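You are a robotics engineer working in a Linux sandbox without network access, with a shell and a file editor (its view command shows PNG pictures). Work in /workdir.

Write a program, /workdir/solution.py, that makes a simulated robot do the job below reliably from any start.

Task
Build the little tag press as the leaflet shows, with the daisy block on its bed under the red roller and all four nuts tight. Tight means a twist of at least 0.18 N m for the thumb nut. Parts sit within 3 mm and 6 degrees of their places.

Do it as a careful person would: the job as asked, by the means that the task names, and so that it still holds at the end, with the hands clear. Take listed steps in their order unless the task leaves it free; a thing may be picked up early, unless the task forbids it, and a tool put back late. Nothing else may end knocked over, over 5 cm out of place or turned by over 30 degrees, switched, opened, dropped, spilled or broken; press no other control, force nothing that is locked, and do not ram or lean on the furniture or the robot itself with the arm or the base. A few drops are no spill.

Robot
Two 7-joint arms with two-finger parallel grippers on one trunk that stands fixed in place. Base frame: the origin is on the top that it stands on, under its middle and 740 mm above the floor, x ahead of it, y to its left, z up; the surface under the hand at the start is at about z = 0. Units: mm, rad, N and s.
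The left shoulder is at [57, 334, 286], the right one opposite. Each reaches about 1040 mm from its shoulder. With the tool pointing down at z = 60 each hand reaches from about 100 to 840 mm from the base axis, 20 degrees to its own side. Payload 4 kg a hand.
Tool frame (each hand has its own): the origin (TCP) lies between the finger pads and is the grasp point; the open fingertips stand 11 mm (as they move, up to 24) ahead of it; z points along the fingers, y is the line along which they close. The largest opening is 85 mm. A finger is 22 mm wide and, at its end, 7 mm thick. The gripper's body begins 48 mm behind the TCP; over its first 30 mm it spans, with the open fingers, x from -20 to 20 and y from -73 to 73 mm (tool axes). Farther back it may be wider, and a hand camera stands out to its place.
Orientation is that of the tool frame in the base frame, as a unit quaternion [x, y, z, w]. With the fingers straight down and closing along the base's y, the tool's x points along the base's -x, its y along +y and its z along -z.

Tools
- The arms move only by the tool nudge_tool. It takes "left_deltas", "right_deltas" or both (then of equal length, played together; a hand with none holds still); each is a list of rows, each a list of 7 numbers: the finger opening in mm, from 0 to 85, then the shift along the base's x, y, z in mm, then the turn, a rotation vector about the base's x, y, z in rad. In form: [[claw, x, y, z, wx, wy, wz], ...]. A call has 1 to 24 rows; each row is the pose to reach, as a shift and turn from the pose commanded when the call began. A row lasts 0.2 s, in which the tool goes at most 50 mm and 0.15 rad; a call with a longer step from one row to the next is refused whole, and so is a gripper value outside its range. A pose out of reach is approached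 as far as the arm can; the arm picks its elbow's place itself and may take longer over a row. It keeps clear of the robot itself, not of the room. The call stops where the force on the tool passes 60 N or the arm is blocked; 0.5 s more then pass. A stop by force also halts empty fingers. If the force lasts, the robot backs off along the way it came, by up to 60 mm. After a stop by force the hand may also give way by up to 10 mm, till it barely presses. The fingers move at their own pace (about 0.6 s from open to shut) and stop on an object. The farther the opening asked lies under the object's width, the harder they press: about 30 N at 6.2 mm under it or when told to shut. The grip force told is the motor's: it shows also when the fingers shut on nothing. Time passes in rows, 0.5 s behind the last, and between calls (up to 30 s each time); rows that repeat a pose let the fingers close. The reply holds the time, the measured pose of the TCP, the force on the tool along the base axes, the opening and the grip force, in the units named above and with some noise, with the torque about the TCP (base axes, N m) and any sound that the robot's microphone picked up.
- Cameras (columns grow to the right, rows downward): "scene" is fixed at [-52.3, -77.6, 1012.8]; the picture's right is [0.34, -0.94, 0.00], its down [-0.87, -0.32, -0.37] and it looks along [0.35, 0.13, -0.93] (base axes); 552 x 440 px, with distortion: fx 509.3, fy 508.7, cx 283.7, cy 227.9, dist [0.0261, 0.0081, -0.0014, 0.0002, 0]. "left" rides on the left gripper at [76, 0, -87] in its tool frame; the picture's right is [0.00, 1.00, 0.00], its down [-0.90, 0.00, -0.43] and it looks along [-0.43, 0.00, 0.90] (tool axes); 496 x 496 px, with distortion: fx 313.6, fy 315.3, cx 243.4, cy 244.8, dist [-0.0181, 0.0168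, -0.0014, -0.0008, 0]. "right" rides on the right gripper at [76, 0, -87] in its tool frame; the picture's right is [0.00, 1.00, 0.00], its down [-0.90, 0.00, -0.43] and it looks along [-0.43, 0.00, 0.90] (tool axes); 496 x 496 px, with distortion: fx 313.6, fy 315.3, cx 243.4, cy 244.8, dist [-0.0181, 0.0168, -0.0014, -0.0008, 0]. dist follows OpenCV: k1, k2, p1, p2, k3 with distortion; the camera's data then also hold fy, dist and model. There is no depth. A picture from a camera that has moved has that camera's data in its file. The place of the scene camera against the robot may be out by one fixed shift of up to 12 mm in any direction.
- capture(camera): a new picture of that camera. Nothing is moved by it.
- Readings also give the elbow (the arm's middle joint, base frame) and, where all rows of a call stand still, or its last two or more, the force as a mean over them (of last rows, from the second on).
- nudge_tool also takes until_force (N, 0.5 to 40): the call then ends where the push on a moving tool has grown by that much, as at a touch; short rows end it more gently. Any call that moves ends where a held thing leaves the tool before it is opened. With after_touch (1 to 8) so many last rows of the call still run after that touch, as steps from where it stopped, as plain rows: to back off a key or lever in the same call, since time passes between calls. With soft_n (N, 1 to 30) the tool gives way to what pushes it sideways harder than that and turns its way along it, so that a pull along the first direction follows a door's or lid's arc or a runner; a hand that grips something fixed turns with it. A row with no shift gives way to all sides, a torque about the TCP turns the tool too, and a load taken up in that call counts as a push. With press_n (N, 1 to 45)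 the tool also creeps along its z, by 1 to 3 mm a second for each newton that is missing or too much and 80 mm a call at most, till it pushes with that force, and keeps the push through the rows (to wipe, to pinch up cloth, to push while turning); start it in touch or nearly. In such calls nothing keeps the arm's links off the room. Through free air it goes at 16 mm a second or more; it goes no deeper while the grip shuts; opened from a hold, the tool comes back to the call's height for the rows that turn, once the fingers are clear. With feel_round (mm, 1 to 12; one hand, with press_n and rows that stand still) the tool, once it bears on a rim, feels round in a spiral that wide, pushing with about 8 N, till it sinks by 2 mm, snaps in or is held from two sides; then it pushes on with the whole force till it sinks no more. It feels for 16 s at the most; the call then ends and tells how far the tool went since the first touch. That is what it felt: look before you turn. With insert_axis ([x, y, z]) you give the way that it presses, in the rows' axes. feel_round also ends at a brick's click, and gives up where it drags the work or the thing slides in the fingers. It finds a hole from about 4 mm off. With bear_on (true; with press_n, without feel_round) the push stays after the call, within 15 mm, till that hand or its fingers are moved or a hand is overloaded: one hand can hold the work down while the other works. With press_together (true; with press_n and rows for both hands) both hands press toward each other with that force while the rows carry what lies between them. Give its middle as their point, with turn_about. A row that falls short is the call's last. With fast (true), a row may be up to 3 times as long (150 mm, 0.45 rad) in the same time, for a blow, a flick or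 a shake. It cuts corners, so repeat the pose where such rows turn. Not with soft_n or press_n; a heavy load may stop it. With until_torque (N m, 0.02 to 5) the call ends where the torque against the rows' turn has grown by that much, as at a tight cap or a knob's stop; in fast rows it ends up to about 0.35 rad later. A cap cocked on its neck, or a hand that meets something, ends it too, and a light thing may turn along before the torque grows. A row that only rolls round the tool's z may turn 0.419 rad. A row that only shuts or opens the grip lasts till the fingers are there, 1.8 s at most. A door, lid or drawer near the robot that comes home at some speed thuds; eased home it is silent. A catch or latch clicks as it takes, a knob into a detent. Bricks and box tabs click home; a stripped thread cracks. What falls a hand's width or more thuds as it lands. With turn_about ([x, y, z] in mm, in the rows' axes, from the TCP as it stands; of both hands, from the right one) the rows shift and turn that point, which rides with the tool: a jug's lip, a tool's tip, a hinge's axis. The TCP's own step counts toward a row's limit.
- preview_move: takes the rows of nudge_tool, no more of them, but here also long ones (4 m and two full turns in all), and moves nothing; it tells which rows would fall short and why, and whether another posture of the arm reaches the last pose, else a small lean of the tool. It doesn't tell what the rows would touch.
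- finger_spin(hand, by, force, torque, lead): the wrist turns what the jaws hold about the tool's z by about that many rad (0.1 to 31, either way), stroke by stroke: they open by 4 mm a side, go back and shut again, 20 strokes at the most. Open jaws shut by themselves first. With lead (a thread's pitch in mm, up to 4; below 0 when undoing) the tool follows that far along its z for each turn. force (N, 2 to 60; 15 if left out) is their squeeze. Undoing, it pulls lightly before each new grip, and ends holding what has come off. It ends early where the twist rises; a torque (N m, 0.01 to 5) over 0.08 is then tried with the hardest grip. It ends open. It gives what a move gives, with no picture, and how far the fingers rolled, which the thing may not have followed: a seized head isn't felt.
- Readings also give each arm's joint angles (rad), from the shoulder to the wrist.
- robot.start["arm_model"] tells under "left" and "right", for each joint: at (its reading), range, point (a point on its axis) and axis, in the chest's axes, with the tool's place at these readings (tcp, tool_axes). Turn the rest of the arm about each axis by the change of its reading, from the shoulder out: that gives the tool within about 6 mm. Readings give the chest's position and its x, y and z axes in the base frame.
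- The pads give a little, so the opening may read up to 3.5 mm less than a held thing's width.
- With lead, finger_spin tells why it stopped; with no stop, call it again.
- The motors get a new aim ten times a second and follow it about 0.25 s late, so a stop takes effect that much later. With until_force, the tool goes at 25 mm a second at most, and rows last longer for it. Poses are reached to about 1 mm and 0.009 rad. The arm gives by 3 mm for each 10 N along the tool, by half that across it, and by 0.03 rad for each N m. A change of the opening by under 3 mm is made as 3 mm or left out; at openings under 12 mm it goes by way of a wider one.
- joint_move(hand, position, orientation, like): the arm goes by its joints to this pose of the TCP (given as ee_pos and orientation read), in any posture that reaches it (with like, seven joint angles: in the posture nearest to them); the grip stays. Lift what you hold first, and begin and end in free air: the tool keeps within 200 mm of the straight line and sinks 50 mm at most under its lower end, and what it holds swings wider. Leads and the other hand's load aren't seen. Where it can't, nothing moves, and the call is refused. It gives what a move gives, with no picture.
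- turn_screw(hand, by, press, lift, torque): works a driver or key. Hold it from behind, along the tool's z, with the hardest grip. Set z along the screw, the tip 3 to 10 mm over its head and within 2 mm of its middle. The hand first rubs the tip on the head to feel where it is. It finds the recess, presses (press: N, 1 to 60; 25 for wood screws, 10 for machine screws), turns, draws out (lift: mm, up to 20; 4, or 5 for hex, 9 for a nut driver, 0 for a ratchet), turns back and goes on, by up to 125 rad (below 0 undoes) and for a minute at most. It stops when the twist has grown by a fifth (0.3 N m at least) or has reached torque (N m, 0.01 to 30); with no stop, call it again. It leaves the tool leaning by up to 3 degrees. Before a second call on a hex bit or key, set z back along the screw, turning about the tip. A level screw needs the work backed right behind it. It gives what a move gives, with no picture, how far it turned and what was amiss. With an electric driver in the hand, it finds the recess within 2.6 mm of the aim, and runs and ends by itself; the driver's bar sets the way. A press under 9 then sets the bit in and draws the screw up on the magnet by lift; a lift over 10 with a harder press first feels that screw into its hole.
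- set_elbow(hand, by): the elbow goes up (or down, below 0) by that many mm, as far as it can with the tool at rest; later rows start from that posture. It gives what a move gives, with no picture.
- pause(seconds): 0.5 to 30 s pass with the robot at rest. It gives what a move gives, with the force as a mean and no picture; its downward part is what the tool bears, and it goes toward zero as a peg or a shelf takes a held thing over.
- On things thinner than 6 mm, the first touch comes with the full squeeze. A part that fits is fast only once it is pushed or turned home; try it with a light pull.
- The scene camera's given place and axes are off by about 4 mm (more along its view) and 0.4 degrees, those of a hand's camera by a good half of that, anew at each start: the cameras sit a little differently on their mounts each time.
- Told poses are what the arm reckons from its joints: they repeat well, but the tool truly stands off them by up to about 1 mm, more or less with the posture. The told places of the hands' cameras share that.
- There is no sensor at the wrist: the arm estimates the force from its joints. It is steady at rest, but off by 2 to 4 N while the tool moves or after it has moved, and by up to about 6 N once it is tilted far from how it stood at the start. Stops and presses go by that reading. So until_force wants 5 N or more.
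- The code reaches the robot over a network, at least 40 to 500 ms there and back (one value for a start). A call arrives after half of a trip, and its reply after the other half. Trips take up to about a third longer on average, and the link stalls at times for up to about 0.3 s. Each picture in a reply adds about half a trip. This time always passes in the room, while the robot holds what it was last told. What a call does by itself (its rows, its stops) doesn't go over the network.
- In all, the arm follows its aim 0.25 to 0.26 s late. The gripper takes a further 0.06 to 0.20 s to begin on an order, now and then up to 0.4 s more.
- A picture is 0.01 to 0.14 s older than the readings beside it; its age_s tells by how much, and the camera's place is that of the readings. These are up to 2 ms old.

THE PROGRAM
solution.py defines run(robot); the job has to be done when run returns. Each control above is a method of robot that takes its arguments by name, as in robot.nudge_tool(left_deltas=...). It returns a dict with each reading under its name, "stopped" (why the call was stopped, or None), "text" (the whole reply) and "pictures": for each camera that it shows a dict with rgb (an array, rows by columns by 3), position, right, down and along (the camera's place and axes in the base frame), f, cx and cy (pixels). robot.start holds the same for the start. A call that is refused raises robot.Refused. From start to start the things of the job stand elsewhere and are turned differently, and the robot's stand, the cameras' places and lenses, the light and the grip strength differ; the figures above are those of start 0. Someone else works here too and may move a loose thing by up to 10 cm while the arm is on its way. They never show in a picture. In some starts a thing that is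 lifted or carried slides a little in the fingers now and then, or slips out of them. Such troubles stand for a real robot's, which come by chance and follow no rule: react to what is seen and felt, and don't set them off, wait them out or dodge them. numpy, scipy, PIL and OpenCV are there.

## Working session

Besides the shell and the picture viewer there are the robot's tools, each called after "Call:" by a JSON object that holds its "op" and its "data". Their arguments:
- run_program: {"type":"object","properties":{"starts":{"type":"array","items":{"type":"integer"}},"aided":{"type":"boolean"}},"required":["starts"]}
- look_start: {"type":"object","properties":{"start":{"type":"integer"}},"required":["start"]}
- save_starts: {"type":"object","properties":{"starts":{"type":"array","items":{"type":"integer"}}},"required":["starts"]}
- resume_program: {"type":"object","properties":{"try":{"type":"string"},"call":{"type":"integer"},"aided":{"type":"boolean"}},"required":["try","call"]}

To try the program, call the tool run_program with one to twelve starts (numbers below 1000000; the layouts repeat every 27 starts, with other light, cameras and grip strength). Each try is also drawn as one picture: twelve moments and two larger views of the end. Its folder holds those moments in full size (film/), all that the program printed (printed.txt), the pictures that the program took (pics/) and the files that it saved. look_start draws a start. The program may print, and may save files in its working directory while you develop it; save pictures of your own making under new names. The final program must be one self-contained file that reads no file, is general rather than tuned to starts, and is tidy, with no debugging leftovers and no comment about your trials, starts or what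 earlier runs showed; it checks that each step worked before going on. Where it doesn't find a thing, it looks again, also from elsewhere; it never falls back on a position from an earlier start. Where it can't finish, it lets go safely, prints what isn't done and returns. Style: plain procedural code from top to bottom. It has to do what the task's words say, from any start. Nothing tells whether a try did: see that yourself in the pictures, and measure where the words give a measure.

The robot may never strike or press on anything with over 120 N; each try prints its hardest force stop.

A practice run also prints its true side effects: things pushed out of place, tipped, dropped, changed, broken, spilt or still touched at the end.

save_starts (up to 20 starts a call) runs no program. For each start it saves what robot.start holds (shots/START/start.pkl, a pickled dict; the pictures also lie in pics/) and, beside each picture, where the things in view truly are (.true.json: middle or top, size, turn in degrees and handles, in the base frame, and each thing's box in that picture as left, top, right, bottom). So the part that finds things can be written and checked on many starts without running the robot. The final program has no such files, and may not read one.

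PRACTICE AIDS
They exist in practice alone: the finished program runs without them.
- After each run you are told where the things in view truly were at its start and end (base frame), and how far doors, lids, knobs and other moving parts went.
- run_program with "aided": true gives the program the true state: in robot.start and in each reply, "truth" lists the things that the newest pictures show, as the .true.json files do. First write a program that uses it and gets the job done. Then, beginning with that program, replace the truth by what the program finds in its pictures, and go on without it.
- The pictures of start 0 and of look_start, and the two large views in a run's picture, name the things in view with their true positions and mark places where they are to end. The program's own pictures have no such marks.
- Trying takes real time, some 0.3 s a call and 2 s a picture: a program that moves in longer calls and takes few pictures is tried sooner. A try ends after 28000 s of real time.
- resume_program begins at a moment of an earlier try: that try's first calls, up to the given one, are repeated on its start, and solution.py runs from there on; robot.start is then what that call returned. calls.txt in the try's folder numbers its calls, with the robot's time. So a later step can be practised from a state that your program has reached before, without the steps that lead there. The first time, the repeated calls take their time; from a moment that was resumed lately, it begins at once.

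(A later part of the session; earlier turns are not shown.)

```bash
cd /workdir; cat src/d_find.py src/e_arm.py
```

```text
# ---------------------------------------------------------------- finding things in pictures

# Ranges of warmth, pinkness and brightness, as log ratios to the table's colour.
COLOURS = {
    "table": ((-0.08, 0.08), (-0.07, 0.07), (-0.7, 0.5)), "base": ((0.06, 0.3), (-0.08, 0.08), (-2, -0.25)),
    "frame": ((0.25, 0.88), (0.28, 1), (-1.3, 0.5)), "rubber": ((0.8, 1.6), (0.3, 0.9), (-1.5, 0.3)),
    "bearing": ((0.2, 0.58), (-0.16, 0.02), (-0.75, 0.6)), "pressure": ((0.13, 0.42), (-0.1, 0.1), (-2.5, -0.4)),
    "bar": ((0.09, 0.36), (-0.09, 0.07), (-0.45, 0.9)), "steel": ((0.09, 0.42), (-0.06, 0.17), (-0.7, 0.9)),
    "bed": ((0.16, 0.42), (-0.08, 0.05), (-0.05, 0.8)), "daisy": ((0.42, 1), (-0.27, -0.02), (-0.9, 0.4)),
    "nut": ((0.45, 2.2), (-1.2, -0.21), (-1.4, 0.8)),
}


def tones(view):
    """The picture as warmth, pinkness and brightness against the table, the bluest large thing in it."""
    if "tones" not in view:
        logs = np.log(view["image"] + 4)
        grid = np.mgrid[4:logs.shape[1]:8, 4:logs.shape[0]:8].reshape(2, -1).T
        ground = on_level(view, grid, 0)
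        near = (np.abs(ground[:, 0] - 435) < 430) & (np.abs(ground[:, 1]) < 600)
        shown = silhouette(view, view["blockers"])[grid[:, 1], grid[:, 0]] == 0
        colours = logs[grid[:, 1], grid[:, 0]][shown & near if (shown & near).sum() > 200 else shown]
        colours = colours[colours.mean(1) > np.percentile(colours.mean(1), 15)]
        order = np.argsort(colours[:, 2] - colours[:, 0])
        logs -= np.median(colours[order[int(0.75 * len(order)):int(0.97 * len(order))]], 0)
        view["tones"] = logs @ np.array([[1, 1, 1 / 3], [0, -2, 1 / 3], [-1, 1, 1 / 3]], np.float32)
    return view["tones"]


def colour_map(view, kind, others=()):
    """1 where the picture has this kind's colour, -1 where it has not, 0 where the fingers or these others show."""
    low, high = np.transpose(COLOURS[kind])
    mask = cv2.inRange(tones(view), low, high)
    if kind in ("base", "pressure"):
        mask |= cv2.inRange(tones(view), (-0.2, -0.15, -5), (0.45, 0.15, -0.9))
    result = cv2.medianBlur(mask, 3) / np.float32(127.5) - 1
    result[silhouette(view, [*view["blockers"], *others]) > 0] = 0
    return result


def window(view, colours, kind, frame, size=72):
    """A small view round a thing, and the colour map as that view sees it."""
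    middle = apply(frame, MODELS[kind]["middle"])
    scale = 0.3 * size * np.linalg.norm(middle - view["camera"][:3, 3]) / (view["focal"][0] * MODELS[kind]["radius"])
    offset = size / 2 - scale * project(view, middle)
    small = cv2.warpAffine(colours, np.c_[scale * np.eye(2), offset], (size, size))
    return {**view, "focal": view["focal"] * scale, "centre": view["centre"] * scale + offset, "rgb": small}, small


def stencil(view, kind, frame):
    """Weights that are positive on a thing's coloured body and negative on a rim round it."""
    solids = MODELS[kind]["solids"]
    inside = silhouette(view, [({"solids": solids[:1] if kind == "rubber" else solids}, frame)])
    rim = cv2.dilate(inside, np.ones((7, 7), np.uint8)) - inside
    return np.float32(0.6 * inside / max(inside.sum(), 1) - 0.4 * rim / max(rim.sum(), 1))


def colour_match(view, colours, kind, frame):
    small_view, small = window(view, colours, kind, frame)
    return float((stencil(small_view, kind, frame) * small).sum())


def slide_onto_colour(view, colours, kind, frame):
    """Shifts a thing level to where its silhouette best covers its colour. Returns the match and the pose."""
    small_view, small = window(view, colours, kind, frame)
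    scores = cv2.matchTemplate(np.pad(small, 14), stencil(small_view, kind, frame), cv2.TM_CCORR)
    _, best, _, corner = cv2.minMaxLoc(scores)
    middle = apply(frame, MODELS[kind]["middle"])
    moved = on_level(small_view, project(small_view, middle) + corner - 14, middle[2])[0]
    return best, pose(moved - middle) @ frame


def settle(view, kind, frame, others=(), slack=4.0, lean=1e-4):
    """Fits a resting thing to the picture. Returns its pose and the share of its edges that were found."""
    middle = pose(apply(frame, MODELS[kind]["middle"]))
    spin = 1e-4 if kind == "nut" and abs(frame[2, 2]) > 0.9 else slack / 40
    spread = (slack, slack, 0.02 + 30 * lean, lean, lean, spin)
    scale = view["focal"][0] / distance(middle, view["camera"])
    reach = np.clip(slack * scale, 2.5, 8)
    motion, share, count = fit(view, [(MODELS[kind], frame)], spread, middle, others,
                               (reach, 0.7 * reach, max(0.5 * reach, 2), 2, 2, 1.5))
    return motion @ frame, share * min(1, count / 40)


def patches(colours):
    """The area and centre of each coloured patch, also of those that hang on another by a thin neck."""
    found = []
    for neck in (1, 5, 11):
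        mask = cv2.morphologyEx(np.uint8(colours > 0), cv2.MORPH_OPEN, np.ones((neck, neck), np.uint8))
        _, _, boxes, centres = cv2.connectedComponentsWithStats(mask)
        for area, centre in zip(boxes[1:, 4], centres[1:]):
            if area > 25 and all(np.linalg.norm(centre - other) > 0.4 * area ** 0.5 for _, other in found):
                found.append((area, centre))
    return found


def sightings(view, kind, rests, others=(), wanted=lambda place: True):
    """Things of this kind that the picture may show, in these resting poses, as (merit, pose), the best first."""
    colours, shape = colour_map(view, kind, others), MODELS[kind]
    found = []
    for area, centre in patches(colours):
        for rest in rests:
            height = apply(rest, shape["middle"])[2]
            place = on_level(view, centre, height)[0]
            scale = view["focal"][0] / np.linalg.norm(place - view["camera"][:3, 3])
            if not (0.12 < area / (scale * shape["radius"]) ** 2 < 9 and wanted(place)):
                continue
            standing = abs(rest[2, 2]) > 0.9
            yaws = [0] if kind == "nut" and standing else np.arange(0, PI if standing else 2 * PI, PI / 12)
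            centred = pose(-apply(rest, shape["middle"])) @ rest
            tried = [slide_onto_colour(view, colours, kind, pose(place, yaw * UP) @ centred) for yaw in yaws]
            for match, frame in sorted(tried, key=lambda entry: -entry[0])[:2]:
                if match > 0.3:
                    frame = slide_onto_colour(view, colours, kind, frame)[1]
                    frame, share = settle(view, kind, frame, others)
                    found.append((share * colour_match(view, colours, kind, frame), frame))
    return sorted(found, key=lambda entry: -entry[0])


def well_shown(view, kind, frame, others=()):
    """Whether most of a thing would be in this picture."""
    points = apply(frame, MODELS[kind]["edges"][::7, :3])
    shown = in_picture(view, project(view, points)) & ((points - view["camera"][:3, 3]) @ view["camera"][:3, 2] > 30)
    return shown.mean() > 0.7 and (shown & ~hidden(points, view["camera"][:3, 3], [*view["blockers"], *others])).mean() > 0.7


def best_sightings(views, kind, rests, others=(), wanted=lambda place: True):
    """The sightings of a kind in several pictures, each judged in all pictures that should show it."""
    found = sorted((entry for view in views for entry in sightings(view, kind, rests, others, wanted)),
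                   key=lambda entry: -entry[0])
    colours = [colour_map(view, kind, others) for view in views]
    judged = []
    for merit, frame in found:
        if merit < 0.35 * found[0][0] or any(distance(frame, other) < 15 for _, other in judged):
            continue
        merits = [merit]
        for view, colour in zip(views, colours):
            if well_shown(view, kind, frame, others):
                fitted, share = settle(view, kind, frame, others)
                merits.append(max(share * colour_match(view, colour, kind, fitted), 0))
        judged.append(((max(merits) + sum(merits[1:]) / (len(merits) - 0.5)) / 2, frame))
    return sorted(judged, key=lambda entry: -entry[0])


def seen_through(views, points):
    """For each point: 1 if some picture shows the table behind it, -1 if they show only other things, else 0."""
    bare, covered = np.zeros(points.shape[:-1], bool), np.zeros(points.shape[:-1], bool)
    for view in views:
        pixels = project(view, points)
        ahead = (points - view["camera"][:3, 3]) @ view["camera"][:3, 2] > 50
        colour = sample(colour_map(view, "table"), pixels) * (in_picture(view, pixels) & ahead)
        bare |= colour > 0.5
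        covered |= colour < -0.5
    return np.where(bare, 1, -covered.astype(int))


def cell_of(points):
    """The indices into the ground map of these places."""
    cells = np.round((np.asarray(points)[..., :2] - GROUND[0, 0, :2]) / CELL).astype(int)
    return tuple(np.moveaxis(np.clip(cells, 0, np.array(GROUND.shape[:2]) - 1), -1, 0))


def find_leaflet(views, base):
    """The pose of the leaflet's foot edge, x pointing away from the base, which it faces."""
    ranges = np.arange(0, 2 * PI, 0.05), np.arange(90, 450, 8), np.arange(-450, 451, 12)
    yaws, ahead, aside = (axis.ravel() for axis in np.meshgrid(*ranges))
    forward = np.c_[np.cos(yaws), np.sin(yaws)]
    sideways = forward[:, ::-1] * (-1, 1)
    feet = base[:2, 3] + ahead[:, None] * forward + aside[:, None] * sideways
    scores = np.zeros(len(feet))
    for height in (0, 80, 160):
        clear = seen_through(views, GROUND + height * UP)
        probes = [(14, y, -1) for y in range(-195, 196, 39)] + [(-14, y, 1) for y in range(-195, 196, 39)]
        probes += [(x, a * y, sign) for x in (14, 35) for a in BOTH for y, sign in ((196, -1), (226, 1))]
        for x, y, sign in probes:
            scores += sign * clear[cell_of(feet + (x + height * LEAFLET_LEAN) * forward + y * sideways)]
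    best = scores.argmax()
    rough = flat(*feet[best], yaws[best])
    near = sorted(views, key=lambda view: len(visible_edges(view, MODELS["leaflet"], rough)))[-3:]
    offsets = itertools.product((0, 10, 20), (-14, 0, 14), (-0.04, 0, 0.04), near)
    fitted = [settle(view, "leaflet", rough @ flat(x, y, yaw), slack=8)[0] for x, y, yaw, view in offsets]
    return max(fitted, key=lambda frame: sum(settle(view, "leaflet", frame, slack=2)[1] for view in near))


CELL = 5
GROUND = np.dstack([*np.mgrid[-150:1100:CELL, -800:800:CELL], np.zeros((1250 // CELL, 1600 // CELL))])
LEAFLET_LEAN = 150 / 263


# ---------------------------------------------------------------- the arms

UPPER_ARM, FOREARM, WRIST = 420.8, 314.4, 309.5
SIDE = {"left": 1, "right": -1}
SWIVELS = (0.3, 0.0, 0.6, -0.3)


def shoulder(hand):
    point = state["start"]["arm_model"][hand]["point"]
    return np.add(state["start"]["chest position"], (point[0][0], point[0][1], point[1][2]))


def euler_angles(matrices):
    return [np.arctan2(matrices[:, 1, 2], matrices[:, 0, 2]), np.arccos(np.clip(matrices[:, 2, 2], -1, 1)),
            np.arctan2(matrices[:, 2, 1], -matrices[:, 2, 0])]


def swivelled(hand, tools, swivel):
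    """For tool poses with the elbow swung outward by swivel: joint angles, elbow, and room to the joints' limits."""
    side, root = SIDE[hand], shoulder(hand)
    lines = tools[:, :3, 3] - WRIST * tools[:, :3, 2] - root
    span = np.linalg.norm(lines, axis=1, keepdims=True)
    length, lines = np.clip(span, 150, UPPER_ARM + FOREARM - 1), unit(lines)
    along = (UPPER_ARM ** 2 - FOREARM ** 2 + length ** 2) / (2 * length)
    upward = unit(UP - lines[:, 2:] * lines)
    outward = np.cos(swivel) * upward + np.sin(swivel) * side * np.cross(upward, lines)
    upper = (along * lines + np.sqrt(UPPER_ARM ** 2 - along ** 2) * outward) / UPPER_ARM
    lower = (length * lines - UPPER_ARM * upper) / FOREARM
    hinge = unit(np.cross(upper, lower))
    first = euler_angles(np.stack([np.cross(hinge, upper), hinge, upper], 2))
    last = euler_angles(np.stack([np.cross(hinge, lower), hinge, lower], 1) @ tools[:, :3, :3] * (-1, -1, 1))
    bend = np.arccos(np.clip((upper * lower).sum(1), -1, 1))
    joints = np.column_stack([*first, bend, *last]) * (-side, 1, side, 1, side, 1, side)
    low, high = np.transpose(state["start"]["arm_model"][hand]["range"])
    stretch = (UPPER_ARM + FOREARM - 8 - span[:, 0]) / 100
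    return joints, root + UPPER_ARM * upper, np.minimum(np.minimum(joints - low, high - joints).min(1), stretch)


def postures(hand, tools):
    """The roomiest posture for each tool pose: joint angles, elbow, and room to the limits (below 0: out of reach)."""
    tools = np.reshape(tools, (-1, 4, 4))
    joints, elbows, rooms = map(np.array, zip(*(swivelled(hand, tools, swivel) for swivel in SWIVELS)))
    best = np.minimum(rooms, 0.25).argmax(0), np.arange(len(tools))
    return joints[best], elbows[best], np.minimum(rooms[best], rooms[1, :] + 0.2)


def command(name, **arguments):
    reply = getattr(state["robot"], name)(**arguments)
    if "left_ee_pos" in reply:
        state["reply"] = reply
    return reply


def reading(hand, name):
    return state["reply"][f"{hand}_{name}"]


def tool_pose(hand):
    return pose(reading(hand, "ee_pos"), Rotation.from_quat(reading(hand, "orientation")).as_rotvec())


def look(hand):
    picture = command("capture", camera=hand)["pictures"][hand]
    return hand_view(picture, reading(hand, "ee_pos"), reading(hand, "opening"), state["mount"][hand])


def swing_to(hand, tool):
    """Goes by the joints to a pose high in free air. Tells whether the tool came there."""
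    try:
        command("joint_move", hand=hand, position=tool[:3, 3].tolist(), like=postures(hand, tool)[0][0].tolist(),
                orientation=Rotation.from_matrix(tool[:3, :3]).as_quat().tolist())
    except state["robot"].Refused:
        return False
    return distance(tool_pose(hand), tool) < 15


def between(start, end, parts):
    """Poses at these parts of the straight way from start to end."""
    turn, shift, attitude = turn_between(start, end), end[:3, 3] - start[:3, 3], pose(-start[:3, 3]) @ start
    return [pose(start[:3, 3] + shift * part, turn * part) @ attitude for part in parts]


def as_rows(start, poses, claw):
    return [[float(claw), *(goal[:3, 3] - start[:3, 3]).tolist(), *turn_between(start, goal).tolist()] for goal in poses]


def in_steps(poses, step, turn):
    """Evenly spaced poses along these corners, at most step mm and turn rad apart."""
    spans = [max(distance(a, b) / step, np.linalg.norm(turn_between(a, b)) / turn, 1e-6) for a, b in zip(poses, poses[1:])]
    marks = np.interp(np.linspace(0, sum(spans), int(sum(spans)) + 2)[1:], np.cumsum([0, *spans]), range(len(poses)))
    legs = np.minimum(marks.astype(int), len(spans) - 1)
    return [between(poses[leg], poses[leg + 1], [mark - leg])[0] for leg, mark in zip(legs, marks)]


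def move(hand, goals, step=40.0, **options):
    """Goes through these poses in straight lines. Tells whether the tool came to the last one."""
    poses = [tool_pose(hand)]
    poses += in_steps([*poses, *goals], step, 0.125)
    for first in range(1, len(poses), 23):
        batch = poses[first:first + 23]
        rows = as_rows(poses[first - 1], batch + batch[-1:], state["claw"][hand])
        reply = command("nudge_tool", **{hand + "_deltas": rows}, **options)
        if reply["stopped"] or distance(tool_pose(hand), batch[-1]) > 5:
            note("move ends", reply["stopped"], extras(reply), vec(inverse(batch[-1]) @ tool_pose(hand)))  #DEV
            return False
    return True


def set_claw(hand, opening):
    state["claw"][hand] = float(np.clip(opening, 0, 85))
    command("nudge_tool", **{hand + "_deltas": [[state["claw"][hand], 0, 0, 0, 0, 0, 0]]})
    return reading(hand, "opening")
```

```bash
cd /workdir; cat src/f_room.py src/g_grips.py
```

```text
# ---------------------------------------------------------------- keeping clear of things

# The hand behind its fingers, as boxes in the tool frame (x, y and z ranges), mirrored in y.
HAND_BOXES = [((-41, 41), (0, 41), (-160, -72)), ((-58, 0), (0, 23), (-123, -82)), ((0, 103), (0, 19), (-118, -80)),
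              ((0, 88), (0, 48), (-181, -132)), ((-49, 49), (0, 49), (-350, -160))]
LINK_RADIUS = 52


def place_of(part):
    return part["pose"] if part["seat"] is None else state["press"] @ part["seat"]


def press_things(but=None):
    built = [part for part in state["parts"] if part["seat"] is not None and part is not but]
    return [(MODELS["base"], state["press"])] + [(MODELS[part["kind"]], place_of(part)) for part in built]


def table_things(but=None):
    loose = [part for part in state["parts"] if part["seat"] is None and part["pose"] is not None and part is not but]
    return state["fixed"] + [(MODELS[part["kind"]], part["pose"]) for part in loose]


def known_things(but=None):
    return press_things(but) + table_things(but)


def parked(hand):
    return pointing_down(250, SIDE[hand] * 600, 430, SIDE[hand] * 3.6)


def obstacles(hand, things):
    """Spheres (x, y, z, radius) that cover these things and the other arm, which is parked while this one moves."""
    other = HANDS[hand == "left"]
    tool = parked(other)
    joints = [shoulder(other), postures(other, tool)[1][0], apply(tool, (0, 0, -WRIST)), apply(tool, (0, 0, -60))]
    arm = np.vstack([np.linspace(start, end, 10) for start, end in zip(joints, joints[1:])])
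    points = np.vstack([apply(frame, shape["cloud"]) for shape, frame in things])
    spheres = np.vstack([np.c_[points, np.full(len(points), 0.5)], np.c_[arm, np.repeat((60, 60, 105), 10)]])
    return spheres, cKDTree(points)


def around(room, point, reach):
    """The spheres of a room that may lie within reach of a point."""
    spheres, tree = room
    return np.vstack([spheres[tree.query_ball_point(point, reach, return_sorted=False)], spheres[tree.n:]])


@functools.cache
def hand_boxes(opening):
    inner, tip = opening / 2, fingertip(opening)
    boxes = np.array([((-11, 11), (inner, inner + 7.5), (tip - 38, tip)),
                      ((-14, 14), (inner, inner + 21), (tip - 55, tip - 22)),
                      ((-21, 21), (0, min(74, inner + 48)), (-100, tip - 52)), *HAND_BOXES])
    return boxes.mean(2), (boxes[..., 1] - boxes[..., 0]) / 2


def box_gap(points, radii, middles, halves):
    """How near these spheres come to these boxes."""
    outside = np.maximum(np.abs(points[:, None] - middles) - halves, 0)
    return (np.sqrt((outside ** 2).sum(2)) - radii[:, None]).min(initial=30.0)


def lowest(tools, opening):
    """The height of the hand's lowest corner, for each tool pose."""
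    middles, halves = hand_boxes(opening)
    slopes = tools[..., 2, :3]
    corners = slopes[..., [0, 2]] @ middles[:, [0, 2]].T - np.abs(slopes[..., 1:2]) * middles[:, 1] - np.abs(slopes) @ halves.T
    return tools[..., 2, 3] + corners.min(-1)


def part_gap(kind, frame, room):
    shape = MODELS[kind]
    spheres = around(room, apply(frame, shape["middle"]), shape["radius"] + 30)
    local = (spheres[:, :3] - frame[:3, 3]) @ frame[:3, :3]
    return box_gap(local, spheres[:, 3], shape["middle"][None], shape["half"][None])


def clearance(hand, tool, elbow, opening, room, load=None):
    """How near the hand, the forearm and a load (its kind, and its pose in the tool frame) come to anything."""
    root, wrist = shoulder(hand), apply(tool, (0, 0, -WRIST))
    upper_arm = [[*(root + part * (elbow - root)), LINK_RADIUS] for part in (0.2, 0.4, 0.6)]
    spheres = np.vstack([around(room, apply(tool, (0, 0, -160)), 225), upper_arm])
    local = (spheres[:, :3] - tool[:3, 3]) @ tool[:3, :3]
    local[:, 1] = np.abs(local[:, 1])
    near = np.all(np.abs(local - (20, 0, -160)) < (110, 105, 220) + spheres[:, 3:], axis=1)
    gap = box_gap(local[near], spheres[near, 3], *hand_boxes(opening))
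    spheres = around(room, (elbow + wrist) / 2, 200)
    along = np.clip((spheres[:, :3] - elbow) @ (wrist - elbow) / FOREARM ** 2, 0, 1)[:, None]
    apart = np.linalg.norm(spheres[:, :3] - elbow - along * (wrist - elbow), axis=1) - spheres[:, 3] - LINK_RADIUS
    return min(gap, apart.min(), part_gap(load[0], tool @ load[1], room) if load else gap)


def underside(tools, opening, load):
    """The height of the lowest point of the hand and its load."""
    heights = lowest(tools, opening)
    if load is None:
        return heights
    corners = apply(load[1], MODELS[load[0]]["corners"])
    return np.minimum(heights, tools[..., 2, 3] + (tools[..., 2, :3] @ corners.T).min(-1))


def way_grid(hand, start, goal):
    """Tool poses by progress, height and sidestep: the tool circles its shoulder and turns as its wrist allows."""
    root, ends = shoulder(hand)[:2], (start, goal)
    offsets = np.array([end[:2, 3] for end in ends]) - root
    radii, bearings = np.linalg.norm(offsets, axis=1), np.arctan2(offsets[:, 1], offsets[:, 0])
    tilts = [Rotation.align_vectors([end[:3, 2]], [-UP])[0] for end in ends]
    yaws = [yaw_of(tilt.inv().as_matrix() @ end[:3, :3]) for tilt, end in zip(tilts, ends)]
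    roll = postures(hand, goal)[0][0, 6] - reading(hand, "joint angles")[6]
    expected = bearings[1] - bearings[0] - SIDE[hand] * roll
    turn = expected + wrap(yaws[1] - yaws[0] - expected)
    length = np.hypot(radii[1] - radii[0], radii.max() * (bearings[1] - bearings[0]))
    parts = np.linspace(0, 1, 3 + int(max(length / 25, abs(turn) / 0.18, (tilts[0].inv() * tilts[1]).magnitude() / 0.08)))
    leans = np.outer(1 - parts, tilts[0].as_rotvec()) + np.outer(parts, tilts[1].as_rotvec())
    headings = Rotation.from_rotvec(np.outer(yaws[0] + parts * turn, UP)) * Rotation.from_rotvec((PI, 0, 0))
    grid = np.tile(np.eye(4), (len(parts), len(WAY_HEIGHTS), len(WAY_SIDES), 1, 1))
    grid[..., :3, :3] = (Rotation.from_rotvec(leans) * headings).as_matrix()[:, None, None]
    radius = np.interp(parts, (0, 1), radii)[:, None, None] + WAY_SIDES
    bearing = np.interp(parts, (0, 1), bearings)[:, None, None]
    grid[..., 0, 3], grid[..., 1, 3] = root[0] + radius * np.cos(bearing), root[1] + radius * np.sin(bearing)
    grid[..., 2, 3] = WAY_HEIGHTS[:, None]
    return grid


def find_way(hand, start, goal, opening, load=None):
    """A clear way between two tool poses, high enough to pass over any loose part but no higher, or None."""
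    room, grid = obstacles(hand, known_things()), way_grid(hand, start, goal)
    shape, grid = grid.shape[:3], grid.reshape(-1, 4, 4)
    first, last = (np.ravel_multi_index((step, np.abs(WAY_HEIGHTS - end[2, 3]).argmin(), np.abs(WAY_SIDES).argmin()), shape)
                   for step, end in ((0, start), (shape[0] - 1, goal)))
    grid[first], grid[last] = start, goal
    _, elbows, slack = postures(hand, grid)
    heights = underside(grid, opening, load)
    floor = 14 + max(apply(frame, thing["corners"])[:, 2].max() for thing, frame in table_things() if thing["radius"] < 100)
    tolls = 1 + heights / (100 if load else 400) + 20 * np.maximum(0.25 - slack, 0)
    usable = (slack > min(0.05, slack[first], slack[last]) - 0.01) & (heights > min(8, heights[first] - 1))
    nodes, links = np.indices(shape).reshape(3, -1).T, []
    for shift in itertools.product((0, 1), (-1, 0, 1), (-1, 0, 1)):
        source = np.flatnonzero(usable & np.all((nodes + shift >= 0) & (nodes + shift < shape), axis=1))
        target = np.ravel_multi_index((nodes[source] + shift).T, shape)
        too_low = (np.minimum(heights[source], heights[target]) < floor) & bool(shift[0] or shift[2])
        links.append(np.array([np.linalg.norm(shift) * (tolls[target] + 12 * too_low), source, target])[:, usable[target]])
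    lengths, source, target = np.hstack(links)
    graph = csr_matrix((lengths, (source.astype(int), target.astype(int))), (len(grid), len(grid)))
    to_go = dijkstra(graph.T, indices=last)
    end_gaps = {end: clearance(hand, grid[end], elbows[end], opening, room, load) for end in (first, last)}
    queue, came_from, tried = [(0.0, 0.0, first, None)], {}, set()
    while queue and last not in came_from:
        _, cost, node, previous = heapq.heappop(queue)
        if node in tried or np.isinf(to_go[node]):
            continue
        tried.add(node)
        needed = min(22, *(gap - 1 + 0.1 * distance(grid[node], grid[end]) for end, gap in end_gaps.items()))
        if node in end_gaps or clearance(hand, grid[node], elbows[node], opening, room, load) > max(needed, 1):
            came_from[node] = previous
            span = slice(graph.indptr[node], graph.indptr[node + 1])
            for new, length in zip(graph.indices[span].tolist(), graph.data[span].tolist()):
                if new not in tried:
                    heapq.heappush(queue, (cost + length + 1.4 * to_go[new], cost + length, new, node))
    way = [last] if last in came_from else []
    while way and way[-1] != first:
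        way.append(came_from[way[-1]])
    return list(grid[way[::-1]]) or None


WAY_HEIGHTS = np.arange(30.0, 500, 22)
WAY_SIDES = np.arange(-250.0, 301, 25)


# ---------------------------------------------------------------- choosing grips

X, Y = np.eye(3)[:2]
SPOKES = [np.array([c, s, 0]) for c, s in circle(12)[:6]]

# The leaflet's steps: the kind of part and its seats in the base plate's frame.
STEPS = [
    ("frame", [flat(0, b * STUD[1], 0, 17) for b in BOTH]),
    ("steel", [flat(0, 0, PI / 2, 37)]),
    ("bed", [flat(0, 0, 0, 52)]),
    ("daisy", [flat(0, 0, 0, 62)]),
    ("bearing", [flat(0, b * STUD[1], 0, 47) for b in BOTH]),
    ("rubber", [flat(0, 0, PI / 2, 96)]),
    ("pressure", [flat(0, b * STUD[1], 0, 97.5) for b in BOTH]),
    ("bar", [flat(0, b * STUD[1], 0, 117) for b in BOTH]),
    ("nut", [flat(a * STUD[0], b * STUD[1], 0, 127) for a, b in ((1, 1), (-1, -1), (1, -1), (-1, 1))]),
]

# The height of a part's origin at which it begins to engage with the press.
ENTRY = {"frame": 138, "steel": 123, "bed": 60, "daisy": 66, "bearing": 117, "rubber": 123, "pressure": 117,
         "bar": 138, "nut": 138}

# Grips from above that leave the fingers room on the press: closing line, width, and where the fingertips are.
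SEAT_GRIPS = {
    "frame": [(X, 74, (0, 0, 75))], "steel": [(Y, 29, (0, 0, -7))], "rubber": [(Y, 32, (0, 0, -7))],
    "bed": [(X, 57, (0, 0, 10.7))], "daisy": [(X, 50, (0, 0, 6))], "bearing": [(Y, 22, (0, 0, 36))],
    "pressure": [(Y, 22, (0, 0, 10.5))], "bar": [(Y, 16, (0, 0, 2))], "nut": [(spoke, 26, (0, 0, 5)) for spoke in SPOKES],
}

# Pinches that serve from any side, to fetch a part or to stand it up: closing line, width and the point held.
PINCHES = {
    "frame": [(X, 74, (0, 0, 62)), (X, 74, (0, 0, 80)), (Y, 16, (24, 0, 85)), (Y, 16, (-24, 0, 85))],
    "steel": [(Y, 29, (0, 0, 0))], "rubber": [(Y, 32, (0, 0, 0))],
    "bed": [(Y, 56, (x, 0, 5)) for x in (0, -30, 30)], "daisy": [(X, 50, (0, 0, 8)), (Y, 38, (0, 0, 8))],
    "bearing": [(Y, 22, (0, 0, 28)), (X, 30, (0, 0, 28))], "pressure": [(Y, 22, (0, 0, 10)), (X, 30, (0, 0, 10))],
    "bar": [(Y, 16, (0, 0, 5)), (X, 74, (0, 0, 5))], "nut": [(spoke, 26, (0, 0, 10)) for spoke in SPOKES],
}

# The sides on which a part can lie, besides its foot.
SIDES_DOWN = {"frame": [(0, 1, 0.06), X], "steel": [], "rubber": [], "bed": [UP], "daisy": [UP, X, Y],
              "bearing": [Y, X, UP], "pressure": [Y, X, UP], "bar": [Y], "nut": [UP, Y]}

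BACK_OFF = 70
RELAY_COST = 25


def resting_poses(kind):
    turns = [pose(turn=Rotation.align_vectors([-UP], [down])[0].as_rotvec()) for down in (-UP, *SIDES_DOWN[kind])]
    return [raised(turn, -apply(turn, MODELS[kind]["corners"])[:, 2].min()) for turn in turns]


def grip_pose(closing, approach, width, tips):
    result = pose(tips - fingertip(width) * approach)
    result[:3, :3] = np.column_stack([np.cross(closing, approach), closing, approach])
    return result


@functools.cache
def grips(kind):
    """All grips on a kind of part: tool poses in its frame, widths, costs, and which of them serve on the press."""
    rows = [(grip_pose(a * closing, -UP, width, np.array(tips)), width, 0, True)
            for closing, width, tips in SEAT_GRIPS[kind] for a in BOTH]
    angles = np.radians(np.add.outer((0, 90, 180, 270), (0, 10, 20, 35, 45, 55, 70, 80))).ravel()
    cloud = MODELS[kind]["cloud"]
    for (closing, width, point), a, angle, depth in itertools.product(PINCHES[kind], BOTH, angles, (-4, -1, 2, 5, 10)):
        approach = apply(pose(turn=closing * angle), -UP)
        grip = grip_pose(a * closing, approach, width, point + depth * approach)
        local = apply(inverse(grip), cloud)
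        local[:, 1] = np.abs(local[:, 1])
        if box_gap(local, np.zeros(len(local)), *(half[2:] for half in hand_boxes(width))) > 4:
            off_centre = np.linalg.norm(point - MODELS[kind]["middle"])
            rows.append((grip, width, 3 + 0.7 * max(0, 7 - depth) + 0.12 * off_centre, False))
    return [np.array(column) for column in zip(*rows)]


def backed_off(tool, length=BACK_OFF):
    return tool @ pose((0, 0, -length))


def open_width(width):
    return min(85, width + 13)


def strain(hand, *tools):
    """A cost for how near these poses bring the arm to its limits; infinite where one is out of reach."""
    slack = np.min([postures(hand, each)[2] for each in tools], axis=0)
    return np.where(slack > 0.04, 30 * np.maximum(0.3 - slack, 0) + 2 * np.maximum(0.6 - slack, 0), np.inf)


def reach_costs(kind, place):
    """For each hand and grip, the cost of using it on a part at this place, not counting things in the way."""
    poses, widths, base_costs, _ = grips(kind)
    tools, costs = place @ poses, np.full((len(HANDS), len(poses)), np.inf)
    tilt = np.arccos(np.clip(-tools[:, 2, 2], -1, 1))
    usable = (tilt < 1.03) & (np.abs(tools[:, 2, 1]) < 0.45)
    for width in np.unique(widths):
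        usable[widths == width] &= lowest(tools[widths == width], width) > 0.9
    for row, hand in enumerate(HANDS if usable.any() else ()):
        some = tools[usable]
        costs[row, usable] = (base_costs + 5 * tilt)[usable] + strain(hand, some, backed_off(some), raised(some, 40))
    return costs


def grip_gap(hand, tool, width, room):
    """The least clearance of the hand on its way in to a grip and up from it."""
    tools = np.array([tool, *(backed_off(tool, length) for length in (15, 40, BACK_OFF)), raised(tool, 30)])
    gaps = []
    for each, elbow, opening in zip(tools, postures(hand, tools)[1], [open_width(width)] * 4 + [width]):
        gaps.append(clearance(hand, each, elbow, opening, room))
        if gaps[-1] < 0.3:
            break
    return min(gaps)


def seat_choices(hand, kind, seat, in_hand):
    """The equal ways round in which a held part can go into its seat, as (cost, seat), the best first."""
    turns = 12 if kind == "nut" else 2
    seats = np.array([seat @ flat(0, 0, 2 * PI * k / turns) for k in range(turns)])
    tools = state["press"] @ seats @ inverse(in_hand)
    costs = strain(hand, tools, raised(tools, max(ENTRY[kind], 130) + 30 - seat[2, 3]))
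    room = obstacles(hand, state["fixed"])
    gaps = np.array([clearance(hand, tool, elbow, 85, room) for tool, elbow in zip(tools, postures(hand, tools)[1])])
    costs += np.where(gaps > 8, 0.2 * np.maximum(30 - gaps, 0), np.inf)
    return [(costs[k], seats[k]) for k in np.argsort(costs) if np.isfinite(costs[k])]


def free_spots(part):
    """A few bare places on the table, well apart, where a part can be set down on its way to the press."""
    points = np.vstack([apply(frame, shape["cloud"])[:, :2] for shape, frame in known_things(part)])
    spots = GROUND[::4, ::4, :2].reshape(-1, 2)
    room = np.minimum(state["table"][cell_of(spots)], cKDTree(points).query(spots)[0])
    room -= np.linalg.norm(MODELS[part["kind"]]["half"][:2])
    costs = np.linalg.norm(spots - state["press"][:2, 3], axis=1) - 5 * np.minimum(room, 70)
    costs += 0.5 * np.linalg.norm(spots - place_of(part)[:2, 3], axis=1)
    for hand in HANDS:
        costs += np.clip(np.abs(np.linalg.norm(spots - shoulder(hand)[:2], axis=1) - 470) - 170, 0, 60) * 3
    chosen = []
    for k in np.argsort(costs):
        if room[k] > 18 and len(chosen) < 10 and all(np.linalg.norm(spots[k] - other) > 90 for other in chosen):
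            chosen.append(spots[k])
    return chosen


def relay_places(part):
    kind = part["kind"]
    rests = [rest for rest in resting_poses(kind) if rest[2, 2] > place_of(part)[2, 2] - 0.5]
    return [flat(*spot, yaw) @ pose(-apply(rest, MODELS[kind]["middle"]) * (1, 1, 0)) @ rest
            for spot in free_spots(part) for yaw in np.arange(12) * PI / 6 for rest in rests]


def cheapest_chain(costs, seat_costs):
    """The cheapest way from place 0 to the seat, as its cost and its (place, grip) pairs.

    costs holds, for each place, the cost of each grip there; seat_costs that of seating with each grip.
    """
    value = seat_costs
    for _ in range(4):
        to_go = (costs + value).min(1) + RELAY_COST
        to_go[0] = np.inf
        value = np.minimum(seat_costs, (costs + to_go[:, None]).min(0))
    chain, place = [], 0
    while len(chain) < 12:
        grip = (costs[place] + value).argmin()
        chain.append((place, grip))
        if seat_costs[grip] <= value[grip]:
            break
        place = (costs[:, grip] + to_go).argmin()
        chain.append((place, grip))
    return (costs[0] + value).min(), chain


def plan_grip(part, seat, relay):
    """How best to take a part: hand, grip, width and, where it can't go straight to its seat, a place to set it down."""
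    kind = part["kind"]
    poses, widths, _, serves = grips(kind)
    places = [place_of(part), *(relay_places(part) if relay else ())]
    room = {hand: obstacles(hand, known_things(part)) for hand in HANDS}
    seat_costs = np.full((len(HANDS), len(poses)), np.inf)
    for (row, hand), k in itertools.product(enumerate(HANDS), np.flatnonzero(serves)):
        seat_costs[row, k] = min([cost for cost, _ in seat_choices(hand, kind, seat, inverse(poses[k]))], default=np.inf)
    costs = np.array([reach_costs(kind, place).ravel() for place in places])
    checked = np.zeros(costs.shape, bool)
    for hand, tool in part["failed"]:
        alike = np.linalg.norm(((places[0] @ poses - tool) * (60, 60, 60, 0.3))[:, :3], axis=(1, 2)) < 12
        costs[0].reshape(len(HANDS), -1)[HANDS.index(hand), alike] += 12
    while True:
        total, chain = cheapest_chain(costs, seat_costs.ravel())
        unchecked = [link for link in chain if not checked[link]]
        if np.isinf(total) or not unchecked:
            break
        if len(places) > 1 and not checked[0].any():
            unchecked = [(0, grip) for grip in np.flatnonzero(np.isfinite(costs[0]))]
        for place, grip in unchecked:
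            hand, k = HANDS[grip // len(poses)], grip % len(poses)
            gap = grip_gap(hand, places[place] @ poses[k], widths[k], room[hand])
            if place == 0:
                costs[place, grip] += 0.8 * max(12 - gap, 0) + 1.5 * (hand != state["hand"]) if gap > 0.3 else np.inf
            else:
                costs[place, grip] += 0 if gap > 10 else np.inf
            checked[place, grip] = True
    if np.isinf(total):
        return None
    row, k = divmod(chain[0][1], len(poses))
    return {"cost": total, "hand": HANDS[row], "grip": poses[k], "width": widths[k], "part": part,
            "relay": places[chain[1][0]] if len(chain) > 1 else None}
```

```bash
cd /workdir; cat pl.py d14.py ds.py ex3.py; cat ex2.py | tail -50
```

```text
import pickle,sys,glob,time
exec(''.join(open(f).read() for f in sorted(glob.glob('src/[a-g]_*.py'))))
def note(*a): pass
def fake_pose(h,tool):
    j,e,r=postures(h,tool)
    state['reply'].update({h+'_ee_pos':tool[:3,3].tolist(),h+'_orientation':Rotation.from_matrix(tool[:3,:3]).as_quat().tolist(),h+'_elbow':e[0],h+'_joint angles':j[0]})
def park(h): return pointing_down(250,SIDE[h]*600,430,SIDE[h]*3.6)
def setup(i):
    F=pickle.load(open(f'v/found{i}.pkl','rb'))
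    state.update(start=pickle.load(open(f'shots/{i}/start.pkl','rb')),reply={},press=F['base'],hand='left')
    state['parts']=[dict(kind=k,pose=p,seat=None,failed=[]) for k,p in F['found']]
    r=[p for k,p in F['found'] if k in('steel','rubber')]
    state['fixed']=[(MODELS['leaflet'],F['leaflet']),(MODELS['easels'],F['leaflet']),(MODELS['stand'],np.eye(4)),(MODELS['rest'],flat(*(r[0][:2,3]+r[1][:2,3])/2,yaw_of(r[0])))]
    bare=F['ground']>0
    for k,p in F['found']: bare|=np.linalg.norm(GROUND[...,:2]-p[:2,3],axis=2)<MODELS[k]['radius']+10
    q=apply(inverse(F['leaflet']),GROUND);bare&=q[...,0]<200
    state['table']=cv2.distanceTransform(np.pad(cv2.medianBlur(np.uint8(bare),5),1),cv2.DIST_L2,5)[1:-1,1:-1]*CELL
    for h in HANDS: fake_pose(h,park(h))
def go(h,goal,opening,load=None):
    t0=time.time();w=find_way(h,tool_pose(h),goal,opening,load);fake_pose(h,goal)
    return ('NOWAY' if w is None else f'{len(w)}:{max(p[2,3] for p in w):.0f}')+(f'[{time.time()-t0:.0f}s]' if time.time()-t0>1.5 else '')
def simulate(verbose=True):
    for kind,seats in STEPS:
        for seat in seats:
            for attempt in range(5):
                t0=time.time()
                loose=[p for p in state['parts'] if p['kind']==kind and p['seat'] is None]
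                plans=[pl for pl in (plan_grip(p,seat,False) for p in loose) if pl]
                if not plans or min(p['cost'] for p in plans)>RELAY_COST: plans+=[pl for pl in (plan_grip(p,seat,True) for p in loose) if pl]
                if not plans: print('  ',kind,'NO PLAN',[p['pose'][:2,3].round() for p in loose]);loose[0]['seat']=seat;break
                pl=min(plans,key=lambda p:p['cost']);h=pl['hand'];part=pl['part'];t1=time.time()-t0
                s=''
                if h!=state['hand']: s+='park '+go(state['hand'],park(state['hand']),85);state['hand']=h
                T=part['pose']@pl['grip'];w=pl['width'];load=(kind,inverse(pl['grip']))
                gap=grip_gap(h,T,w,obstacles(h,known_things(part)))
                s+=' to '+go(h,backed_off(T),open_width(w));fake_pose(h,raised(T,30));P=part['pose'];part['pose']=None
                if pl['relay'] is None:
                    c,S=seat_choices(h,kind,seat,load[1])[0];G=raised(state['press']@S@pl['grip'],max(ENTRY[kind],130)+25-seat[2,3])
                    s+=' carry '+go(h,G,w,load);part['seat']=S;fake_pose(h,raised(G,max(0,215-G[2,3])))
                else:
                    G=pl['relay']@pl['grip'];s+=' relay '+go(h,raised(G,30),w,load)+str(pl['relay'][:2,3].round());part['pose']=pl['relay'];fake_pose(h,backed_off(G))
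                if verbose or pl['relay'] is not None or 'NOWAY' in s or pl['cost']>9 or '[' in s:
                    print('  ',kind,h[0],P[:2,3].round(),f"cost {pl['cost']:.1f} tilt {np.degrees(np.arccos(-T[2,2])):.0f} gap {gap:.0f} room {postures(h,T)[2][0]:.2f} {t1:.0f}s",s,flush=True)
                if part['seat'] is not None: break
if __name__=='__main__':
    for i in map(int,sys.argv[2:]):
        print(i);setup(i);simulate(sys.argv[1]=='v')
from col import *
import time
COUNT={'frame':2,'rubber':1,'steel':1,'bed':1,'daisy':1,'bearing':2,'nut':4,'pressure':2,'bar':2}
for i in (list(map(int,sys.argv[1:])) or ds.starts()):
    d=ds.load(i);T=[tpose(t) for t in d['all'] if t['name'] in ds.KIND];t0=time.time()
    V=views(d)
    B=best_sightings(V,'base',[np.eye(4)],wanted=lambda p:-60<p[0]<1000 and abs(p[1])<720)[0][1]
    L=find_leaflet(V,B)
    tl=[np.round(apply(inverse(L),t['centre'])[:2]).tolist() for t in d['all'] if 'leaflet' in t['name']]
    def wanted(p):
        q=apply(inverse(L),p)
        return -60<p[0]<1000 and abs(p[1])<720 and (q[0]<0 or q[0]<260 and abs(q[1])>210)
    others=[(MODELS['leaflet'],L),(MODELS['base'],B)];out='';found=[]
    for k,n in COUNT.items():
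        S=best_sightings(V,k,[pose((0,0,{'steel':21,'rubber':22}.get(k,0)))],others,wanted)
        err=[min([distance(f,p) for kk,p in T if kk==k]) for m,f in S[:n]]
        out+=f" {k[:3]} {S[n-1][0] if len(S)>=n else 0:.2f}/{S[n][0] if len(S)>n else 0:.2f}"+(f" ERR{np.round(err)}" if max(err+[0])>5 else '')
        others+=[(MODELS[k],f) for m,f in S[:n]];found+=[(k,f) for m,f in S[:n]]
    dep=max(apply(inverse(L),f[:3,3])[0] for k,f in found)
    print(i,len(T),out,'dep',round(dep),tl,round(time.time()-t0),flush=True)
    pickle.dump(dict(base=B,leaflet=L,found=found,ground=seen_through(V,GROUND)),open(f'v/found{i}.pkl','wb'))
import pickle,glob,numpy as np,json
from plotlay import truth as saved_truth
KIND={'tag press base':'base','side frame':'frame','bearing block':'bearing','pressure block':'pressure','bridge bar':'bar','steel roller':'steel','rubber roller':'rubber','press bed':'bed','daisy relief block':'daisy','thumb nut':'nut'}
def starts(): return sorted(int(p.split('start')[1].split('/')[0]) for p in glob.glob('runs/00[89]_*/survey.pkl')+glob.glob('runs/010_*/survey.pkl'))
def load(i):
    p=(glob.glob(f'runs/00[89]_start{i}/survey.pkl')+glob.glob(f'runs/010_start{i}/survey.pkl'))[0]
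    d=pickle.load(open(p,'rb'))
    T=[]
    for t in d['truth']+[t for v in d['views'] for t in v['truth']]:
        if not any(o['name']==t['name'] and o['centre']==t['centre'] for o in T): T.append(t)
    d['all']=T
    d['start']=pickle.load(open(f'shots/{i}/start.pkl','rb'))
    return d
if __name__=='__main__':
    import collections
    names=collections.defaultdict(set)
    for i in starts():
        d=load(i);T=d['all']
        b=[t for t in T if t['name']=='tag press base'][0]
        s=''
        for t in T:
            names[t['name']].add(tuple(t.get('size',())))
            if 'leaflet' in t['name'] or 'rest' in t['name'] or 'card' in t['name'] or 'sheet' in t['name']:
                a=np.radians(t['yaw']);v=np.subtract(b['centre'][:2],t['centre'][:2])
                s+=f" {t['name']} {t['centre'][:2]} {t['yaw']} base rel {np.round([v@[np.cos(a),np.sin(a)],v@[-np.sin(a),np.cos(a)]])};"
        print(i,sum(t['name'] in KIND for t in T),s)
    for k,v in names.items(): print(k,list(v)[:2])

import pickle,time
LOG=open('log.txt','w')
def note(*a): print(*[np.round(x,2) if isinstance(x,(float,np.ndarray)) else x for x in a],file=LOG,flush=True)
KIND={'tag press base':'base','side frame':'frame','bearing block':'bearing','pressure block':'pressure','bridge bar':'bar','steel roller':'steel','rubber roller':'rubber','press bed':'bed','daisy relief block':'daisy','thumb nut':'nut'}
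VIEWS=[]
def vec(m): return np.r_[m[:3,3],np.degrees(Rotation.from_matrix(m[:3,:3]).as_rotvec())]
def keep(tag,view,things):
    VIEWS.append((tag,{k:v for k,v in view.items() if k!='image'},things)); pickle.dump(VIEWS,open('views.pkl','wb'))
GR={'frame':(0,74,(0,0,77)),'steel':(PI/2,29,(0,0,-7)),'rubber':(PI/2,32,(0,0,-7)),'bed':(0,57,(0,0,10.6)),'daisy':(0,50,(0,0,6)),
    'bearing':(PI/2,22,(0,0,36)),'pressure':(PI/2,22,(0,0,11.5)),'bar':(PI/2,16,(0,0,2)),'nut':(0,26,(0,0,5))}
STEPS=[('frame',0,50,14,0,138),('frame',0,-50,14,0,138),('steel',0,0,36,PI/2,120),('bed',0,0,51,0,58),('daisy',0,0,61,0,65),('bearing',0,50,47,0,114),('bearing',0,-50,47,0,114),
 ('rubber',0,0,96.5,PI/2,120),('pressure',0,50,97.5,0,114),('pressure',0,-50,97.5,0,114),('bar',0,50,116,0,138),('bar',0,-50,116,0,138),('nut',27,50,126,0,138),('nut',-27,-50,126,0,138),('nut',27,-50,126,0,138),('nut',-27,50,126,0,138)]
def grasp(kind,flip):
    a,w,p=GR[kind]
    return pointing_down(p[0],p[1],p[2]+fingertip(w),a+PI/2+flip*PI)
def high(t,z=330):
    t=t.copy();t[2,3]=z;return t
def goodness(h,t):
    j,_,room=best_posture(h,t)
    return -9 if j is None or room<0.05 else -abs(j[6])
def travel(h,goal):
    move(h,[high(tool_pose(h))])
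    if not swing_to(h,high(goal)): note('swing failed')
    if not move(h,[goal]): note('move failed',state['reply']['text'][-300:])
def press_things(): return [(MODELS['base'],state['press'])]+[(MODELS[k],state['press']@p) for k,p in state['built']]
def force(h): return np.array(reading(h,'ft_force'))
def do_step(n):
    kind,x,y,z,yaw,entry=STEPS[n]
    w=GR[kind][1];shape=MODELS[kind]
    t=[t for t in state['loose'] if t['kind']==kind][0];state['loose']=[o for o in state['loose'] if o is not t]
    h='left' if t['pose'][1,3]>0 else 'right'
    if np.linalg.norm((t['pose'][:3,3]-shoulder(h))[:2])<245: h=HANDS[h=='left']
    other=HANDS[h=='left']
    if state.get('active')==other:
        move(other,[high(tool_pose(other),400)]);swing_to(other,pointing_down(250,SIDE[other]*600,430,SIDE[other]*3.6))
    state['active']=h
    G=max([grasp(kind,f) for f in (0,1)],key=lambda g:goodness(h,t['pose']@g))
    note('=====',n,kind,h,state['reply']['t'])
    state['claw'][h]=85
    travel(h,raised(t['pose']@G,70 if kind!='frame' else 50))
    r=robot_.capture(camera=h)
    cands=[truth_pose(c) for c in r['truth'] if KIND.get(c['name'])==kind]+[t['pose']]
    P=min(cands,key=lambda p:distance(p,t['pose']))
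    if distance(P,t['pose'])>5:
        note('MOVED',vec(P),vec(t['pose']));G=max([grasp(kind,f) for f in (0,1)],key=lambda g:goodness(h,P@g));travel(h,raised(P@G,70))
    v=look(h)
    m,s,c=fit(v,[(shape,P)],(3,3,0.3,1e-3,1e-3,0.05 if kind!='nut' else 1e-4));note('pre',vec(inverse(P)@m@P),s,c);P=m@P
    keep(f'{n}pre',v,[(kind,P)])
    state['claw'][h]=min(85,w+16)
    move(h,[raised(P@G,25)]);move(h,[P@G],step=10)
    note('at grasp err',vec(inverse(P@G)@tool_pose(h)),force(h))
    o=set_claw(h,0);note('opening',o,reading(h,'gripper_force'),force(h))
    inhand=inverse(tool_pose(h))@P
    inhand[1,3]=0
    move(h,[raised(tool_pose(h),60)])
    v=look(h);m,s,c=fit(v,[(shape,v['tool']@inhand)],(2,0.5,1,0.01,0.05,0.02),v['tool']);new=inverse(v['tool'])@m@v['tool']@inhand
    note('inhand',vec(new@inverse(inhand)),s,c,force(h),reading(h,'opening'));inhand=new
    keep(f'{n}held',v,[(kind,v['tool']@inhand)])
    T=max([flat(x,y,yaw+f*PI,z) for f in (0,1)],key=lambda T:goodness(h,state['press']@T@inverse(inhand)))
    goal=lambda up:raised(state['press']@T@inverse(inhand),up)
    up=entry-z+8+(0 if kind not in('steel','rubber') else 5)
    travel(h,goal(max(up,130-z)));move(h,[goal(up)],step=15)
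    for k in range(2):
        v=look(h)
        m,s,c=fit(v,[(shape,v['tool']@inhand)],(1.5,0.5,0.6,0.01,0.03,0.02),v['tool'],others=press_things());new=inverse(v['tool'])@m@v['tool']@inhand
        note('hover inhand',vec(new@inverse(inhand)),s,c);inhand=new
        m,s,c=fit(v,press_things(),(3,3,0.3,1e-3,1e-3,0.03),others=[(shape,v['tool']@inhand)]);note('press',vec(inverse(state['press'])@m@state['press']),s,c);state['press']=m@state['press']
        keep(f'{n}hover{k}',v,[(kind,v['tool']@inhand),('base',state['press'])]+[(kk,state['press']@p) for kk,p in state['built']])
        note('off',vec(inverse(state['press']@T)@v['tool']@inhand))
        if k==0: move(h,[goal(up+4),goal(up-4)],step=4)
    low={'pressure':4.5,'nut':6}.get(kind,-3)
    ok=move(h,[goal(up-14)],step=2,until_force=7)
    note('entry',ok,state['reply']['stopped'],vec(inverse(state['press']@T)@tool_pose(h)@inhand),force(h))
    if ok and up-14>low:
        if up-14>10: ok=move(h,[goal(8)],step=5,until_force=10);note('mid',ok,state['reply']['stopped'],vec(inverse(state['press']@T)@tool_pose(h)@inhand),force(h))
        if ok: ok=move(h,[goal(low)],step=1.5,until_force=6)
    command('pause',seconds=0.5)
    note('down',ok,vec(inverse(state['press']@T)@tool_pose(h)@inhand),force(h))
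    v=look(h);keep(f'{n}down',v,[(kind,v['tool']@inhand)])
    if kind=='nut':
        for k in range(5):
            r=command('finger_spin',hand=h,by=31,force=15,torque=0.25,lead=1.0)
            note('spin',r['text'][:0],{k:v for k,v in r.items() if not k.startswith(('left_','right_','chest','truth','text'))},vec(inverse(state['press']@T)@tool_pose(h)@inhand))
            v=look(h);keep(f'{n}spin{k}',v,[])
            if r['stopped'] or 'twist' in r['text']: break
    set_claw(h,w+8)
    move(h,[raised(tool_pose(h),15)],step=8);state['claw'][h]=min(w+20,85);move(h,[high(tool_pose(h),215)])
    state['built'].append((kind,T))
    v=look(h)
    m,s,c=fit(v,[(shape,state['press']@T)],(2,2,2,0.02,0.02,0.02),others=press_things()[:-1]);note('placed',vec(inverse(state['press']@T)@m@state['press']@T),s,c)
    keep(f'{n}after',v,[('base',state['press'])]+[(kk,state['press']@p) for kk,p in state['built']])
def truth_pose(t):
    k=KIND[t['name']];roller=k in('steel','rubber')
    return flat(*t['centre'][:2],np.radians(t['yaw']+90*roller),t['centre'][2] if roller else 0)
def run(robot):
    global robot_
    robot_=robot
    state.update(robot=robot,start=robot.start,reply=robot.start,claw={h:85. for h in HANDS},mount={h:MOUNT for h in HANDS},built=[])
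    for h in HANDS: state['mount'][h],s=calibrate(robot.start['pictures'][h]);note(h,s,state['mount'][h][:3,3])
    T=list(robot.start['truth'])
    for h in HANDS:
        move(h,[high(tool_pose(h),400)]);swing_to(h,pointing_down(250,SIDE[h]*600,430,SIDE[h]*3.6))
        T+=[t for t in robot.capture(camera=h)['truth'] if t not in T]
    state['loose']=[dict(kind=KIND[t['name']],pose=truth_pose(t)) for t in T if t['name'] in KIND]
    state['press']=state['loose'][0]['pose']
    for n in range(13): do_step(n)
import pickle,time
def run(robot):
    state.update(robot=robot,start=robot.start,reply=robot.start,claw={h:85. for h in HANDS},mount={h:MOUNT for h in HANDS})
    out=[];T=list(robot.start['truth'])
    def park(h): return swing_to(h,pointing_down(250,SIDE[h]*600,430,SIDE[h]*3.6))
    for h in HANDS: move(h,[raised(tool_pose(h),400-tool_pose(h)[2,3])])
    park("left")
    for h in ('right','left'):
        s=SIDE[h]
        for x,y,z,yaw in [(330,120,430,3.14),(520,60,400,-0.2),(600,330,380,0.1),(330,400,430,0.2),(250,600,430,3.6)][::1]:
            t=pointing_down(x,s*y,z,s*yaw);t0=time.time()
            ok=swing_to(h,t)
            if not ok: print(h,x,y)
            r=robot.capture(camera=h)
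            out.append(dict(hand=h,pic=r['pictures'][h],reply={k:v for k,v in state['reply'].items() if k not in('pictures','truth')},truth=r['truth']))
    r=robot.capture(camera='scene')
    pickle.dump(dict(views=out,scene=r['pictures']['scene'],truth=T+r['truth']),open('survey.pkl','wb'))
```

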